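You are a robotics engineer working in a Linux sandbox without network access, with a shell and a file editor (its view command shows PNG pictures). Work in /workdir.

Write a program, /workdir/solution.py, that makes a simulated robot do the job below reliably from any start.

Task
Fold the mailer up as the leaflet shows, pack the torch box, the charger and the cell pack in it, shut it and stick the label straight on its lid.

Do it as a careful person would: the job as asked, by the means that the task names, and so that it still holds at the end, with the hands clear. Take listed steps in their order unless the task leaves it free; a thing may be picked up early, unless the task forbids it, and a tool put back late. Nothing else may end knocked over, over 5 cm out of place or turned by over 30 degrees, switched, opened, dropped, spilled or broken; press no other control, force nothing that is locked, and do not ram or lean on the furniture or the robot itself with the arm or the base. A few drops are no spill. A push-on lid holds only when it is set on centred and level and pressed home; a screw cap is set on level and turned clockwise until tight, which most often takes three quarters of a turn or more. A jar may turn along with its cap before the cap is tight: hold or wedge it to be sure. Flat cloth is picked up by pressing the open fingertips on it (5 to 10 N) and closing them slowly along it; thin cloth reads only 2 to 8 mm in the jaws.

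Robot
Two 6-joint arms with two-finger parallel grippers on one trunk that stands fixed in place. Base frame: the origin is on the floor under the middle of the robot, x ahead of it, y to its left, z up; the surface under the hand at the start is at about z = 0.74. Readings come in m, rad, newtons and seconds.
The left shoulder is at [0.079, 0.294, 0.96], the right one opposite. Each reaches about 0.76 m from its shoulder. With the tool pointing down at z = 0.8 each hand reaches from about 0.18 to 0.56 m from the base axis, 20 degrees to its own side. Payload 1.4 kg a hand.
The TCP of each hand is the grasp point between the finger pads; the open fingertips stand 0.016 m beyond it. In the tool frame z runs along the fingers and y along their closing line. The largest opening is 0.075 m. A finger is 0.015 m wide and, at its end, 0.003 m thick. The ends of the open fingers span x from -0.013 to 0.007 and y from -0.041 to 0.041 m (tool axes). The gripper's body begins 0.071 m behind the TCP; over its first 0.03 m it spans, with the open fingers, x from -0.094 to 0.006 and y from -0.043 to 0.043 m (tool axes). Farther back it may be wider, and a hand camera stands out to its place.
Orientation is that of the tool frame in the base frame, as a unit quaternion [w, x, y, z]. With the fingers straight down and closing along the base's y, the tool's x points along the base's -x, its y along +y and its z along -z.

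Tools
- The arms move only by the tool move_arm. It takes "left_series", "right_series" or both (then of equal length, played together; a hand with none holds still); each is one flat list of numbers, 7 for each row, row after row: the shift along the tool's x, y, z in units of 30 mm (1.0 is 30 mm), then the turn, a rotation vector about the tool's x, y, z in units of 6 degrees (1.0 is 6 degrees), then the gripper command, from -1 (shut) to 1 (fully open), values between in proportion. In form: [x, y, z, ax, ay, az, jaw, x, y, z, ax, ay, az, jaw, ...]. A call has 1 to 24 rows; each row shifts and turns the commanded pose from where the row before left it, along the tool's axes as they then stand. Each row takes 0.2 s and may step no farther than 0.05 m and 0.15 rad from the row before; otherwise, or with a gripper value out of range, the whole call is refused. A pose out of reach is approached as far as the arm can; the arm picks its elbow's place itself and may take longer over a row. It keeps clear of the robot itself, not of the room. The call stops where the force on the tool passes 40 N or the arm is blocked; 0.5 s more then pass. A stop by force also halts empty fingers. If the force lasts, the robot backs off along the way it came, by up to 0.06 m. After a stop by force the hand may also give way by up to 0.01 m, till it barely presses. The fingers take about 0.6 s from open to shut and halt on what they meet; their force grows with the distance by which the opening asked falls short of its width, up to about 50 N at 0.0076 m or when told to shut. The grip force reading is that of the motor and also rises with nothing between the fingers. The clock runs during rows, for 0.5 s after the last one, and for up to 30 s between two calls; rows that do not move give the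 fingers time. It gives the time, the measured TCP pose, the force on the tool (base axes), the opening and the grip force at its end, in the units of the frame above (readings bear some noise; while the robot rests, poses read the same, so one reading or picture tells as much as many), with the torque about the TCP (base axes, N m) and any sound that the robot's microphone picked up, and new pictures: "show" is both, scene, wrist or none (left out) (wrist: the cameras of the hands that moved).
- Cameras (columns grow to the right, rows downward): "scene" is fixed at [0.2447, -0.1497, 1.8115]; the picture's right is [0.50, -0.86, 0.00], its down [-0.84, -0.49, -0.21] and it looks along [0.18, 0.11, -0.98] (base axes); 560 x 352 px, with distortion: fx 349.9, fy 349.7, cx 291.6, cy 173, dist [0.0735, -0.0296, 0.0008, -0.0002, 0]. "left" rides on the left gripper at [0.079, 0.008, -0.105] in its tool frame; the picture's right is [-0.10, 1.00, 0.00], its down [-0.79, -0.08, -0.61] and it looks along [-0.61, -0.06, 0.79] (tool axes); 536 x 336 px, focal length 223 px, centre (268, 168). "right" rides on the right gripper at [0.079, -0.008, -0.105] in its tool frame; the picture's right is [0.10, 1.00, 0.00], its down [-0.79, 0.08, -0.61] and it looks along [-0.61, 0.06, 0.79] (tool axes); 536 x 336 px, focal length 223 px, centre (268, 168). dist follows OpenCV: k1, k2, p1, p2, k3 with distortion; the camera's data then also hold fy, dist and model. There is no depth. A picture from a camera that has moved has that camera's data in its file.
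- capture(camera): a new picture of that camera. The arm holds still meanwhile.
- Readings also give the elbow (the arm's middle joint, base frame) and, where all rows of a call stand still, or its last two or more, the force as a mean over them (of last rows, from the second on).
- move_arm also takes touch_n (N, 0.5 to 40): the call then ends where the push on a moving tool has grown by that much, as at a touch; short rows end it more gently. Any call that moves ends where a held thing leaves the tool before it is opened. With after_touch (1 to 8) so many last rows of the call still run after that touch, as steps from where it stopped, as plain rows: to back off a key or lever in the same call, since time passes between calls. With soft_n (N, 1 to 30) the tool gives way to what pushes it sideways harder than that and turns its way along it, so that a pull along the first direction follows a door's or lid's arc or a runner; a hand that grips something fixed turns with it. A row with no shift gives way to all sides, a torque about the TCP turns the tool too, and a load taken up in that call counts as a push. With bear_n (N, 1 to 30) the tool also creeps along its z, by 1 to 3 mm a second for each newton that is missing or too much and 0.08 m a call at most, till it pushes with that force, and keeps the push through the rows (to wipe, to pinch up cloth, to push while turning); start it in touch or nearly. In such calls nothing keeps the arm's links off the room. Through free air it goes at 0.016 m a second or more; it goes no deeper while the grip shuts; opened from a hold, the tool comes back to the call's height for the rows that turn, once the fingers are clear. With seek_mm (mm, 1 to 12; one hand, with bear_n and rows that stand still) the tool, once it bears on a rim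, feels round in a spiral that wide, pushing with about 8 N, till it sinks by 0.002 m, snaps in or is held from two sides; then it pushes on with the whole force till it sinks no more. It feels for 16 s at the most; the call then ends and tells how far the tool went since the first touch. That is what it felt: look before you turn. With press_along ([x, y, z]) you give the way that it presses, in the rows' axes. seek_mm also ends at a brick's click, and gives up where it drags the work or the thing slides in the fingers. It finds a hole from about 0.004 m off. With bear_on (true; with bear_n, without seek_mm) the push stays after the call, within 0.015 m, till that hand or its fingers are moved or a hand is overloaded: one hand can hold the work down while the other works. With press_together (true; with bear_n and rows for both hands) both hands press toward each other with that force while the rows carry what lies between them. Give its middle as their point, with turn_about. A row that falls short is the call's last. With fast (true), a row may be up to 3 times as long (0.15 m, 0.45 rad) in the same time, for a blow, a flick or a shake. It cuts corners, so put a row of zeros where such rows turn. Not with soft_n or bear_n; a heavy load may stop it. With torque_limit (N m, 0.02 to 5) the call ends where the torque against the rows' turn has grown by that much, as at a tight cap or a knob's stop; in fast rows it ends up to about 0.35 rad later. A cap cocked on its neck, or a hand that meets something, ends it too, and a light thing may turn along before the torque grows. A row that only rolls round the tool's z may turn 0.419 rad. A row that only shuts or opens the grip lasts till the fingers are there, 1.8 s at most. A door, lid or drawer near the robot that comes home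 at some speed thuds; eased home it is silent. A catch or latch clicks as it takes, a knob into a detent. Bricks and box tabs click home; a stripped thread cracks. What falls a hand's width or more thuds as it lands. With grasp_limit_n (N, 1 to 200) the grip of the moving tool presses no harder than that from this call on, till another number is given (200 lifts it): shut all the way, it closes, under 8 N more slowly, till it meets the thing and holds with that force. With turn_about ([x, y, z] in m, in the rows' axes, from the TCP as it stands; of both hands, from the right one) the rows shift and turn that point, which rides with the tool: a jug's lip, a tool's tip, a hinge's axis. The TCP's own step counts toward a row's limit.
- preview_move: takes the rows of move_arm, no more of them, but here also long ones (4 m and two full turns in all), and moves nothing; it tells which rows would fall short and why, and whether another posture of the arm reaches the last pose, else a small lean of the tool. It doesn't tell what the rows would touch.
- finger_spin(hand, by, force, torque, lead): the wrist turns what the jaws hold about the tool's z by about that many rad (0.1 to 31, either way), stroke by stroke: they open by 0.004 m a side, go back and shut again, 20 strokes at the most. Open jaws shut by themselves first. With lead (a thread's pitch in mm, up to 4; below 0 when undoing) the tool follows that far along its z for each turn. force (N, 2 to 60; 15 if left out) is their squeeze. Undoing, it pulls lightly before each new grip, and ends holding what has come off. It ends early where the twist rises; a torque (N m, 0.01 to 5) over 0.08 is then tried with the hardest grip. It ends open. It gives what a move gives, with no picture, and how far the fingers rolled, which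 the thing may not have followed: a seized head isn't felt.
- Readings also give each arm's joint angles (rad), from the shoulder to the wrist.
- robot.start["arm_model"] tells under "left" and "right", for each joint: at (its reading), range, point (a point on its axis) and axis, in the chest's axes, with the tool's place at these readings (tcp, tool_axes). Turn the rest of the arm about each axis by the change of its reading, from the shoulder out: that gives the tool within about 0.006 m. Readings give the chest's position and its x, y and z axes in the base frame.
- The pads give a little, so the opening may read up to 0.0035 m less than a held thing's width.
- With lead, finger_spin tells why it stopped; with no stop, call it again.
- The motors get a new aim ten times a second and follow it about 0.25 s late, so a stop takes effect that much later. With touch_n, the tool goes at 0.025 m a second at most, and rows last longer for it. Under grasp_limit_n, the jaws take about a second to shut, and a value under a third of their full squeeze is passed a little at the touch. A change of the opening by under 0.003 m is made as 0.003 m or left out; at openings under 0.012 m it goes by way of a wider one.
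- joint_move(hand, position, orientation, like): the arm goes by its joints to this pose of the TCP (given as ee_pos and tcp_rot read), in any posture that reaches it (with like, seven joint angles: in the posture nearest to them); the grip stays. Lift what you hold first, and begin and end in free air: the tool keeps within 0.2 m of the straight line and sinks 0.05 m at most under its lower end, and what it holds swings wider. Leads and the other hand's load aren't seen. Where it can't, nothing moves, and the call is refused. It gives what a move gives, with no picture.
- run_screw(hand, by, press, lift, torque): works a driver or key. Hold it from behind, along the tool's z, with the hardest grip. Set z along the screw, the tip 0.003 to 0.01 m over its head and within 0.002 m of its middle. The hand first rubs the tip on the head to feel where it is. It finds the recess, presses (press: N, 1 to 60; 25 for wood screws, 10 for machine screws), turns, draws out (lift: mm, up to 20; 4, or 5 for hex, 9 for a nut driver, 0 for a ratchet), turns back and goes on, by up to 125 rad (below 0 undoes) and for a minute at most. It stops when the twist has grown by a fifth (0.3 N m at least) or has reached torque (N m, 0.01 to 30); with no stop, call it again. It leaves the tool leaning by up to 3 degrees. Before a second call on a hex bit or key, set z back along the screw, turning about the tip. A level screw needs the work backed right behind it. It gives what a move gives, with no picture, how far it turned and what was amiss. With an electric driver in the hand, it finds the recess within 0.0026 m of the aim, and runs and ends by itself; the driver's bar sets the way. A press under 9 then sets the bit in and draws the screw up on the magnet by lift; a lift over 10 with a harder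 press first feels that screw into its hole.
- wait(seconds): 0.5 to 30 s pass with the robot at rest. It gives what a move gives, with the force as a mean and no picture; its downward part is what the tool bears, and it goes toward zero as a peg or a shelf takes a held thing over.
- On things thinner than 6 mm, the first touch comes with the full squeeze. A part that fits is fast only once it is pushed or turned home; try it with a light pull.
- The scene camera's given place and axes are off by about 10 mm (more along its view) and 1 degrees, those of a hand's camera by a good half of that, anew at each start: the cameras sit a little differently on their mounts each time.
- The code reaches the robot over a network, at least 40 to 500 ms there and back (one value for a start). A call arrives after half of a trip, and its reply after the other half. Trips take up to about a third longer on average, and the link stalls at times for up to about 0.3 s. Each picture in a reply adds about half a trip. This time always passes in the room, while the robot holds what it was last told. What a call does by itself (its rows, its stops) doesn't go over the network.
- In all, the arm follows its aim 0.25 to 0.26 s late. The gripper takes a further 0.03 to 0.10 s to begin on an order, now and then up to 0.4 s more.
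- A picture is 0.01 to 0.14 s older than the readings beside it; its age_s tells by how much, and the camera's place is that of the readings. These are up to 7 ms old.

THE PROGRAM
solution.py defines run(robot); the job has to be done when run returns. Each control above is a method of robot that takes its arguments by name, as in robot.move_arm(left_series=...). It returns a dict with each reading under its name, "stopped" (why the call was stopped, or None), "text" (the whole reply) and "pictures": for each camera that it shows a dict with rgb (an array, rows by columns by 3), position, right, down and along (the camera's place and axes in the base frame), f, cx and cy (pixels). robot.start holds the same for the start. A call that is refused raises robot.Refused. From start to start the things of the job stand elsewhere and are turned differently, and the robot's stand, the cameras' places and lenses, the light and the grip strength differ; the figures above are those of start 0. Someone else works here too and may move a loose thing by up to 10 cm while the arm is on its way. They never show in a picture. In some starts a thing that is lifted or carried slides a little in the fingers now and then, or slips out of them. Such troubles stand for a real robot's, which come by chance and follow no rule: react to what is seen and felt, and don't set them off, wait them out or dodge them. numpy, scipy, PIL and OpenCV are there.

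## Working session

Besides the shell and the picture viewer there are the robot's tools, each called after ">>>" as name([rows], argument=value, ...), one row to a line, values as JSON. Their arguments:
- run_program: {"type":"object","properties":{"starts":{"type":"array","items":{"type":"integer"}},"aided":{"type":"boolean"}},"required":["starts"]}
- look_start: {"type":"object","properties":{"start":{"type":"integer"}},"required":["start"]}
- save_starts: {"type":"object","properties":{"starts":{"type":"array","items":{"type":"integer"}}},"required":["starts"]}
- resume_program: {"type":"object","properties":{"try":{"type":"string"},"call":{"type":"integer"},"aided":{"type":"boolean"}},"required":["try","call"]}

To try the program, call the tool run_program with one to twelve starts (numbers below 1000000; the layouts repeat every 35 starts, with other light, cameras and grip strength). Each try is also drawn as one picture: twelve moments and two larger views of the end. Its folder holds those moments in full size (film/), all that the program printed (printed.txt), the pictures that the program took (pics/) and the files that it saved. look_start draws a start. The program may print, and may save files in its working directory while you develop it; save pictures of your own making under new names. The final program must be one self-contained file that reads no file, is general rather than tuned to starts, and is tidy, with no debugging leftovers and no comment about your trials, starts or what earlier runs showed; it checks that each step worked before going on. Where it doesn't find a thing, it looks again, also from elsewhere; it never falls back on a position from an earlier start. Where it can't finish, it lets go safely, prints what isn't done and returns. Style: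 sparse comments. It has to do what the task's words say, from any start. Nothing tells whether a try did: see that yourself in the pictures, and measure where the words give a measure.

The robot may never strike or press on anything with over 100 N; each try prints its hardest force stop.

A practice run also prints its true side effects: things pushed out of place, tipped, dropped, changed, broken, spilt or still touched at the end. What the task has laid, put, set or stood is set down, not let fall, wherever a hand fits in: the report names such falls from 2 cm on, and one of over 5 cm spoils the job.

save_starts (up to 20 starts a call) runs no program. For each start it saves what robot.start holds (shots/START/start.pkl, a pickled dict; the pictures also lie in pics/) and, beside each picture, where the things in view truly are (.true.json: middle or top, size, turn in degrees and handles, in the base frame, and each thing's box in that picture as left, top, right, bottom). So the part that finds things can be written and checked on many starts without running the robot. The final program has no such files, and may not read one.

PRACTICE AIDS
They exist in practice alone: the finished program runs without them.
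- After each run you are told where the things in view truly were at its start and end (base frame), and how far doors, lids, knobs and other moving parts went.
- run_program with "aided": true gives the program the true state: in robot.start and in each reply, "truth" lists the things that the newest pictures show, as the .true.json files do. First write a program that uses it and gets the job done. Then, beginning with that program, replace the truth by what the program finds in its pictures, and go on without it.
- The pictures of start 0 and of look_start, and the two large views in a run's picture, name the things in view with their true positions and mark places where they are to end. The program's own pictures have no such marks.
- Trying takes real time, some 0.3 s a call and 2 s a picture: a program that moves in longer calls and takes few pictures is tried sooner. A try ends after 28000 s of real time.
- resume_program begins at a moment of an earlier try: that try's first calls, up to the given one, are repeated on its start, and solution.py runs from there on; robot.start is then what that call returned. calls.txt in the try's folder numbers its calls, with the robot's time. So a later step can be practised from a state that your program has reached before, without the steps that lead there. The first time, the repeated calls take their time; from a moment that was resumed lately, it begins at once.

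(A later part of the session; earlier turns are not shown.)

```bash
cd /workdir; ls; wc -l *.py
```

```text
cam.py
card.py
clr.py
crop.py
dev.py
dry.py
geo.py
job.py
lib.py
m1.py
m2.py
mk.sh
mont.py
old
outl.py
pics
res.py
resume.py
runs
shots
solution.py
start0
stats.py
t1.py
t2.py
t3.py
v
world.py
xl.py
     8 cam.py
    64 card.py
    15 clr.py
     9 crop.py
    19 dev.py
    49 dry.py
    16 geo.py
   394 job.py
   213 lib.py
     4 m1.py
    11 m2.py
    14 mont.py
    45 outl.py
     6 res.py
     2 resume.py
   851 solution.py
    20 stats.py
    13 t1.py
    20 t2.py
    14 t3.py
    93 world.py
    74 xl.py
  1954 total
```

```bash
cd /workdir; cat lib.py card.py world.py xl.py
```

```text
import numpy as np
import cv2
from scipy.spatial.transform import Rotation as Rot
from scipy.optimize import least_squares

HANDS = ('left', 'right')
SIDE = {'left': 1, 'right': -1}
DOWN = np.diag([-1., 1., -1.])
EX, EY, EZ = np.eye(3)
rad, deg = np.radians, np.degrees
norm = np.linalg.norm


def vec(*a):
    return np.array(a, float)


def unit(v):
    return np.asarray(v, float) / norm(v)


def rot(v):
    return cv2.Rodrigues(np.asarray(v, float))[0]


def rotvec(R):
    return Rot.from_matrix(R).as_rotvec()


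def frame(p, R=np.eye(3)):
    T = np.eye(4)
    T[:3, :3], T[:3, 3] = R, p
    return T


def inv(T):
    return frame(-T[:3, :3].T @ T[:3, 3], T[:3, :3].T)


def apply(T, pts):
    return np.asarray(pts, float) @ T[:3, :3].T + T[:3, 3]


def blend(A, B, s):
    return frame(A[:3, 3] + s * (B[:3, 3] - A[:3, 3]), A[:3, :3] @ rot(s * rotvec(A[:3, :3].T @ B[:3, :3])))


def wrap(a):
    return (a + np.pi) % (2 * np.pi) - np.pi


# Arm geometry; joints are (azimuth, shoulder, elbow, wrist pitch, wrist yaw, roll).
UPPER, FORE, FORE_TILT, WRIST = 0.264, np.hypot(0.245, 0.06), np.arctan2(0.06, 0.245), 0.074
HAND = vec(0.044, 0, 0.1663)
TOOL0 = vec([0, 0, 1], [0, 1, 0], [-1, 0, 0])
Q_LO = vec(-2.5, -1.535, 0.30, -1.535, -1.535, -2.059)
Q_HI = vec(2.5, 2.059, 3.054, 1.535, 1.535, 2.059)


def shoulder(hand):
    return vec(0.06, 0.3 * SIDE[hand], 0.96)


def links(hand, q):
    """Elbow, wrist pitch point, wrist centre and tool frame."""
    A = rot(EZ * q[0])
    a = q[1] + q[2] - np.pi / 2
    elbow = shoulder(hand) + A @ vec(0.02 + UPPER * np.sin(q[1]), 0, UPPER * np.cos(q[1]))
    pitch = elbow + A @ vec(np.cos(a - FORE_TILT), 0, -np.sin(a - FORE_TILT)) * FORE
    R = A @ rot(EY * (a + q[3]))
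    centre = pitch + R[:, 0] * WRIST
    R = R @ rot(EZ * q[4]) @ rot(EX * q[5]) @ TOOL0
    return elbow, pitch, centre, frame(centre + R @ HAND, R)


def fk(hand, q):
    return links(hand, q)[3]


def ik(hand, T):
    """Joint angles and their least margin to a limit (below 0: out of reach)."""
    R = T[:3, :3]
    w = T[:3, 3] - R @ HAND - shoulder(hand)
    az = np.arctan2(w[1], w[0])
    M = rot(-EZ * az) @ R @ TOOL0.T
    yaw = np.arcsin(np.clip(M[1, 0], -1, 1))
    pitch = np.arctan2(-M[2, 0], M[0, 0])
    roll = np.arctan2(-M[1, 2], M[1, 1])
    x = np.hypot(w[0], w[1]) - 0.02 - WRIST * np.cos(pitch)
    z = w[2] + WRIST * np.sin(pitch)
    d = np.hypot(x, z)
    c = (d * d - UPPER ** 2 - FORE ** 2) / (2 * UPPER * FORE)
    bend = np.arccos(np.clip(c, -1, 1))
    q1 = np.arctan2(x, z) - np.arctan2(FORE * np.sin(bend), UPPER + FORE * np.cos(bend))
    q2 = bend + FORE_TILT
    q = vec(az, q1, q2, wrap(pitch - (q1 + q2 - np.pi / 2)), yaw, roll)
    margin = min((q - Q_LO).min(), (Q_HI - q).min())
    return q, min(margin, 6 * (UPPER + FORE - d))


STIFF = vec(80, 80, 80, 10, 10, 10)


def forcing(hand, T, force, point):
    """The command under which the soft arm rests at T while `point` (tool frame) pushes with `force`."""
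    q = ik(hand, T)[0]
    J = np.array([apply(fk(hand, q + d), point) - apply(fk(hand, q), point) for d in np.eye(6) * 1e-4]) / 1e-4
    return fk(hand, q + J @ force / STIFF) @ inv(fk(hand, q)) @ T


# Balls (x, y, z, radius) that fill the hand and a shut finger, in the tool frame, and the wrist, about its centre.
HAND_BALLS = vec([-10, 32, -82, 15], [-10, 0, -84, 15], [-10, -32, -82, 15], [-86, 33, -80, 13], [-86, 0, -82, 13],
                 [-86, -33, -80, 13], [-48, 0, -98, 33], [-44, 0, -135, 35], [90, 0, -127, 15], [56, 0, -104, 14]) / 1000
FINGER_BALLS = vec([4, 2, 13, 3], [-9, 2, 13, 3], [1, 4, 0, 5], [-22, 4, 0, 4], [0, 6, -16, 7], [-19, 6, -16, 6],
                   [-37, 5, -16, 5], [-3, 9, -35, 9], [-28, 8, -35, 8], [-52, 7, -35, 7], [-6, 12, -58, 12],
                   [-38, 11, -58, 11], [-70, 10, -58, 10]) / 1000
WRIST_BALLS = vec([0, 0, 13, 33], [0, 0, 45, 33], [4, 0, 76, 32], [-22, 0, 72, 32], [-71, 0, 7, 49]) / 1000


def placed(T, balls):
    return np.c_[apply(T, balls[:, :3]), balls[:, 3]]


def body(hand, T, jaw=0):
    """The balls that fill an arm."""
    q = ik(hand, T)[0]
    elbow, pitch, centre, _ = links(hand, q)
    W = frame(centre, rot(EZ * q[0]) @ rot(EY * (q[1] + q[2] + q[3] - np.pi / 2)))
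    finger = FINGER_BALLS + [0, jaw / 2, 0, 0]
    fore = [[*(pitch + s * (elbow - pitch)), 0.035] for s in (0.25, 0.5, 0.75, 1)]
    return np.vstack([placed(T, np.vstack([finger, finger * [1, -1, 1, 1], HAND_BALLS])), placed(W, WRIST_BALLS), fore])


def gap(a, b):
    return (norm(a[..., None, :3] - b[:, :3], axis=-1) - a[..., 3:] - b[:, 3]).min(axis=(-2, -1))


def trunk_gap(T):
    """Room left between a hand and the robot's platform."""
    body, camera = apply(T, [[-0.044, 0, -0.075], [0.079, 0, -0.105]])
    return min(max(body[0] - 0.225, body[2] - 0.97, abs(body[1]) - 0.49), max(camera[0] - 0.2, camera[2] - 0.86))


class Rig:
    """Tracks the commanded poses and turns paths into rows."""

    def __init__(self, robot):
        self.robot = robot
        self.last = robot.start
        self.cmd = {h: self.pose(h) for h in HANDS}
        self.jaw = {h: self.width(h) for h in HANDS}
        self.clicks = 0

    def note(self, reply):
        self.last = reply
        self.clicks += sum(line.count('click') for line in reply['text'].splitlines() if 'heard' in line)
        return reply

    def wait(self, seconds):
        return self.note(self.robot.wait(seconds=seconds))

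    def pose(self, hand, reply=None):
        r = reply or self.last
        w, x, y, z = r[hand + '_tcp_rot']
        return frame(r[hand + '_ee_pos'], Rot.from_quat([x, y, z, w]).as_matrix())

    def width(self, hand):
        return self.last[hand + '_width']

    def force(self, hand):
        return np.array(self.last[hand + '_ft_force'])

    def play(self, paths, show=None, **options):
        """paths: hand -> equally long lists of (pose, opening)."""
        n = len(next(iter(paths.values())))
        size = int(np.ceil(n / np.ceil(n / 24)))
        for i in range(0, n, size):
            call = dict(options)
            for hand, path in paths.items():
                rows, T = [], self.cmd[hand]
                for U, jaw in path[i:i + size]:
                    D = inv(T) @ U
                    rows += [*(D[:3, 3] / 0.03), *(deg(rotvec(D[:3, :3])) / 6), np.clip(jaw / 0.0375 - 1, -1, 1)]
                    T = U
                call[hand + '_series'] = [float(v) for v in rows]
                self.cmd[hand], self.jaw[hand] = T, jaw
            if show and i + size >= n:
                call['show'] = show
            self.note(self.robot.move_arm(**call))
            if self.last['stopped'] or 'out of reach' in self.last['text']:
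                for hand in HANDS if self.last['stopped'] else paths:
                    self.cmd[hand] = self.pose(hand)
                break
        return self.last

    def move(self, step=0.03, turn=0.12, rest=0, show=None, left=None, right=None, **options):
        """Straight legs through waypoints, each a pose or (pose, opening); two hands keep in step."""
        ways = {h: w if isinstance(w, list) else [w] for h, w in (('left', left), ('right', right)) if w is not None}
        now = {h: (self.cmd[h], self.jaw[h]) for h in ways}
        paths = {h: [] for h in ways}
        for k in range(max(map(len, ways.values()))):
            goal, n = {}, 1
            for h, w in ways.items():
                g = w[min(k, len(w) - 1)]
                goal[h] = g if isinstance(g, tuple) else (g, now[h][1])
                D = inv(now[h][0]) @ goal[h][0]
                n = max(n, int(np.ceil(max(norm(D[:3, 3]) / step, norm(rotvec(D[:3, :3])) / turn))))
            for h in ways:
                paths[h] += [(blend(now[h][0], goal[h][0], (i + 1) / n), goal[h][1]) for i in range(n)]
            now = goal
        for h in ways:
            paths[h] += [now[h]] * rest
        return self.play(paths, show, **options)


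# The mailer: panel -> (parent, hinge point, way out from the hinge, outline), flat, in mm; u is right, v toward the lid.
def box(u0, u1, v0, v1):
    return [(u0, v0), (u1, v0), (u1, v1), (u0, v1)]


def blank():
    panels = {'floor': (None, (0, 0), (0, 1), box(-98.3, 98.3, -61.5, 61.5)),
              'F': ('floor', (0, -61.5), (0, -1), box(-95, 95, -123.5, -61.5)),
              'B': ('floor', (0, 61.5), (0, 1), box(-95, 95, 61.5, 124.2)),
              'lid': ('B', (0, 124.2), (0, 1), box(-87, 87, 124.2, 244)),
              'tuck': ('lid', (0, 244), (0, 1), [(82, 244), (82, 283), (76, 295), (64, 302),
                                                 (-64, 302), (-76, 295), (-82, 283), (-82, 244)])}
    ear = vec([95, 65], [148, 65], [151, 68], [151, 107], [127, 120.5], [95, 123])
    wing = vec([87, 127], [100, 131], [112, 140], [125, 156], [140, 179], [140, 221], [87, 239])
    for s, n in ((-1, 'L'), (1, 'R')):
        for name, parent, outline in ((n + 'o', 'floor', box(98.3, 161.4, -62.5, 62.5)),
                                      (n + 't', n + 'o', box(161.4, 168.1, -60, 60)),
                                      (n + 'i', n + 't', [(168.1, -59), (228.5, -56.5), (228.5, 56.5), (168.1, 59)]),
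                                      (f'e{n}B', 'B', ear), (f'e{n}F', 'F', ear * [1, -1]), ('w' + n, 'lid', wing)):
            outline = np.array(outline, float)
            panels[name] = (parent, (s * outline[0, 0], 0), (s, 0), outline * [s, 1])
    return {k: (p, vec(*h, 1.5) / 1000, np.cross(vec(*d, 0), EZ), np.c_[o, np.full(len(o), 1.5)] / 1000)
            for k, (p, h, d, o) in panels.items()}


PANELS = blank()


def about(point, turn):
    R = rot(turn)
    return frame(point - R @ point, R)


def fold(angles):
    """Each panel's motion from the flat blank, for hinge angles in degrees."""
    out = {None: np.eye(4)}
    for name, (parent, point, axis, _) in PANELS.items():
        out[name] = out[parent] @ about(point, axis * rad(angles.get(name, 0)))
    del out[None]
    return out


OUTLINES = np.array([np.resize(o[:, :2], (len(o), 2))[np.linspace(0, len(o) - 0.01, 8).astype(int)] for *_, o in PANELS.values()])


def card_gap(balls, M, angles):
    """The room between each ball and each panel."""
    back = np.array([inv(M @ T) for T in fold(angles).values()])
    p = np.einsum('kij,...j->...ki', back[:, :3, :3], balls[..., :3]) + back[:, :3, 3]
    edge = np.roll(OUTLINES, -1, 1) - OUTLINES
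    d = p[..., None, :2] - OUTLINES
    along = np.clip((d * edge).sum(-1) / ((edge * edge).sum(-1) + 1e-12), 0, 1)
    side = edge[..., 0] * d[..., 1] - edge[..., 1] * d[..., 0]
    outside = (side > 0).any(-1) & (side < 0).any(-1)
    beside = norm(d - along[..., None] * edge, axis=-1).min(-1) * outside
    return np.hypot(beside, p[..., 2] - 0.0015) - 0.0015 - balls[..., 3:]


def block_gap(balls, P, size):
    """The room between each ball and a block that stands at P."""
    p = np.abs(apply(inv(P), balls[..., :3]) - EZ * size[2] / 2) - np.array(size) / 2
    return norm(np.maximum(p, 0), axis=-1) - balls[..., 3]


OTHER = {'left': 'right', 'right': 'left'}
SIZE = {'torch box': (0.04, 0.072, 0.026), 'charger': (0.032, 0.08, 0.022), 'cell pack': (0.036, 0.052, 0.024),
        'feeder': (0.12, 0.142, 0.078)}
TABLE = 0.74


def reach(hand, T):
    return min(trunk_gap(T), ik(hand, T)[1] / 5)


class Stuck(Exception):
    pass


class Room(Rig):
    """Knows where things are, and leads the arms round them."""

    def __init__(self, robot):
        super().__init__(robot)
        self.M, self.angle, self.things = None, {}, {}
        self.load = {h: np.zeros((0, 4)) for h in HANDS}

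    def arm(self, hand, T, jaw):
        return np.vstack([body(hand, T, jaw), placed(T, self.load[hand])])

    def room(self, hand, poses, jaw):
        """For each pose, the least room between the arm and anything else."""
        balls = np.array([self.arm(hand, T, jaw) for T in poses])
        mate = OTHER[hand]
        gaps = [gap(balls, self.arm(mate, self.cmd[mate], self.jaw[mate])),
                (balls[..., 2] - balls[..., 3]).min(-1) - TABLE - 0.005]
        if self.M is not None:
            gaps.append(card_gap(balls[:, :-3], self.M, self.angle).min(axis=(1, 2)))
        gaps += [block_gap(balls, P, SIZE[name]).min(-1) for name, P in self.things.items()]
        return np.min(gaps, axis=0)

    def route(self, hand, goal, jaw, margin=0.025):
        """Poses that lead to the goal, and by how much they miss the margin."""
        start = self.cmd[hand]
        ends = self.room(hand, [start, goal], jaw)
        out = EY * SIDE[hand]

        def lay(stops):
            q = [ik(hand, T)[0] for T in stops]
            path = []
            for a, b, T in zip(q, q[1:], stops[1:]):
                n = int(np.abs(b - a).max() / 0.09) + 1
                path += [fk(hand, a + (b - a) * i / n) for i in range(1, n)] + [T]
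            return path

        def shortfall(path):
            room = self.room(hand, path, jaw)
            away = [[norm(apply(T, PROBES) - apply(E, PROBES), axis=1).max() for T in path] for E in (start, goal)]
            need = np.minimum(margin, (ends[:, None] + 0.2 * np.array(away)).min(0) - 0.003)
            return max(0, (need - room).max(), (min(0.004, reach(hand, goal)) - min(reach(hand, T) for T in path)) * 3)

        lifts = [vec(-x, 0, z) + out * y for x in (0, 0.05) for y in (0, 0.08, 0.16) for z in (0, 0.05, 0.11)][1:]
        off = lambda T: [frame(d) @ T for d in lifts] + [T @ frame(-EZ * 0.07)]
        rest = [aside(hand, z) for z in (0.88, 0.95)]
        leave, come = ([[]] + [[T] for T in off(E) if reach(hand, T) > 0.005 and self.room(hand, [T], jaw)[0] > min(margin, e + 0.008)]
                       for E, e in zip((start, goal), ends))
        ways = [[start, *a, *m, *b, goal] for a in leave for b in come for m in [[]] + [[T] for T in rest]]
        q = {id(T): ik(hand, T)[0] for way in ways for T in way}
        ways.sort(key=lambda way: sum(norm((q[id(a)] - q[id(b)]) * [2, 2, 2, 1, 1, 0.5]) for a, b in zip(way, way[1:])))
        best = (np.inf, None)
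        for way in ways[:12] + ways[12::max(1, len(ways) // 70)]:
            path = lay(way)
            best = min(best, (shortfall(path), path), key=lambda b: b[0])
            if best[0] == 0:
                break
        return best

    def travel(self, jaw=None, show=None, **goals):
        """Through free air to the goals, one arm after the other."""
        jaws = {h: self.jaw[h] if jaw is None else jaw[h] if isinstance(jaw, dict) else jaw for h in goals}
        order = sorted(goals, key=lambda h: -self.room(h, [goals[h]], jaws[h])[0])
        if len(order) == 2 and gap(self.arm(order[0], goals[order[0]], 0), self.arm(order[1], self.cmd[order[1]], 0)) < 0.02:
            self.travel(**{order[1]: aside(order[1])})
        for hand in order:
            miss, path = self.route(hand, goals[hand], max(jaws[hand], self.jaw[hand]))
            if miss > 0.002:
                print('ROUTE', hand, 'misses by %.3f' % miss)
            self.move(step=0.04, turn=0.14, show=show if hand == order[-1] else None, **{hand: [(T, jaws[hand]) for T in path]})
        return self.last


def aside(hand, z=0.93):
    return frame([0.31, 0.34 * SIDE[hand], z], DOWN)


PROBES = vec([0, 0, 0.016], [-0.09, 0, -0.08], [0.09, 0, -0.12])


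TIP = vec(0.003, 0, 0.016)
np.set_printoptions(precision=4,suppress=True,linewidth=170)
def aim(az,tilt,roll=0): return rot(EZ*rad(az))@rot(-EY*rad(tilt))@DOWN@rot(EZ*rad(roll))
def tipat(p,R,tip=TIP): return frame(np.array(p)-R@tip,R)
def truth(r): return {t['name']:t for t in (r['truth']['things'] if isinstance(r['truth'],dict) else r['truth'])}
SHORT={'left inner wall':'Li','left wall top':'Lt','left outer wall':'Lo','right inner wall':'Ri','right wall top':'Rt','right outer wall':'Ro','front wall':'F','back wall':'B','lid':'lid','tuck flap':'tuck','left front ear':'eLF','right front ear':'eRF','left back ear':'eLB','right back ear':'eRB','left lid wing':'wL','right lid wing':'wR'}
def angles(r):
    t=truth(r); s=' '.join(f"{v}={t['mailer '+k]['now']:.0f}" for k,v in SHORT.items() if 'mailer '+k in t and abs(t['mailer '+k]['now'])>.5)
    if 'mailer' in t: s+=' |%.0f %.0f %.0f y%.0f t%.0f'%(*(np.array(t['mailer']['centre'])*1000),t['mailer']['yaw'],t['mailer']['tilt'])
    return s
def trueM(r):
    t=truth(r)['mailer']; return frame([*t['centre'][:2],.74],rot(EZ*rad(t['yaw'])))
def log(g,h,M,tag=''):
    T=g.pose(h); print(tag,h[0],'%.0f %.0f %.1f'%tuple(apply(inv(M)@T,TIP)*1000),'c %.0f %.0f %.0f'%tuple(apply(inv(M)@g.cmd[h],TIP)*1000),'F %.0f %.0f %.0f'%tuple(M[:3,:3].T@g.force(h)),angles(g.last) if 'truth' in g.last else '')

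def ori(back, lean_back=0, lean_side=0):
    """Fingers down, slanted side toward azimuth `back` (deg, mailer frame: 0=+u, 90=+v); leaning away from it by lean_back; tip swung to the left of it by lean_side."""
    return rot(EZ*rad(back))@rot(EX*rad(lean_side))@rot(-EY*rad(lean_back))@DOWN
def mk(M):
    def at(u,v,z,R,tip=TIP): return M@tipat(vec(u,v,z)/1000,R,tip)
    return at
def margins(h,ws):
    return round(min(ik(h,w[0] if isinstance(w,tuple) else w)[1] for w in ws),2)
def slide(g,M,G):
    a=wrap(np.arctan2(G[1,0],G[0,0])-np.arctan2(M[1,0],M[0,0]))
    d=M[:3,:3].T@rot(-EZ*a/2)@EY
    P={h:vec(0,.01,0)+SIDE[h]*.09*d for h in HANDS}
    R={'left':aim(-20,10),'right':aim(20,10)}
    W=lambda Q,z,k=1:{h:tipat(apply(Q,P[h]*k+EZ*z),R[h]) for h in HANDS}
    g.travel(jaw=0,**W(M,.05))
    g.move(**W(M,.012),step=.015); g.move(**W(M,-.008),step=.005)
    off={h:apply(inv(M)@g.pose(h),TIP)-P[h] for h in HANDS}
    g.move(**{h:[W(blend(M,G,s),-.008,1.05)[h] for s in (.25,.5,.75,1)] for h in HANDS},step=.01,rest=1)
    for i in range(2):
        e={h:(apply(G,P[h]+off[h])-apply(g.pose(h),TIP))*[1,1,0] for h in HANDS}
        g.move(**{h:frame(e[h])@g.cmd[h] for h in HANDS},step=.005,rest=1)
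    g.move(**{h:frame(EZ*.003)@g.pose(h) for h in HANDS},step=.01)
    g.move(**W(G,.1),show='both')
_play=Rig.play
def play(self,paths,show=None,**o):
    r=_play(self,paths,show,**o)
    t=[l for l in r['text'].split('\n') if any(k in l for k in ('stopped','reach','sound','heard'))]
    if t: print('   !',' / '.join(t)[:230].replace('out of reach, approached as far as the arm can',''))
    return r
Rig.play=play
def tipz(g,h,M,tp=TIP): return apply(inv(M)@g.pose(h),tp)[2]*1000
def mkf(M):
    at=mk(M)
    def fat(h,u,v,z,R,F,tip=TIP): return forcing(h,at(u,v,z,R,tip),M[:3,:3]@vec(*F),tip)
    return at,fat
LONG={v:k for k,v in SHORT.items()}
def ang(g,k):
    t=truth(g.last)
    if 'mailer '+LONG[k] not in t:
        for c in ('scene','left','right'):
            t=truth(g.robot.capture(camera=c))
            if 'mailer '+LONG[k] in t: break
    return t.get('mailer '+LONG[k],{'now':np.nan})['now']
import pickle
CMDS=[]; RESUME=None
_play2=Rig.play
def play2(self,*a,**o):
    r=_play2(self,*a,**o)
    CMDS.append((r['time'],{h:self.cmd[h].tolist() for h in HANDS},dict(self.jaw)))
    if r['time']: pickle.dump(CMDS,open('cmds.pkl','wb'))
    return r
Rig.play=play2
_init=Rig.__init__
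def init(self,robot):
    _init(self,robot)
    if RESUME and robot.start['time']: self.cmd={h:np.array(RESUME[0][h]) for h in HANDS}; self.jaw=dict(RESUME[1])
Rig.__init__=init
```

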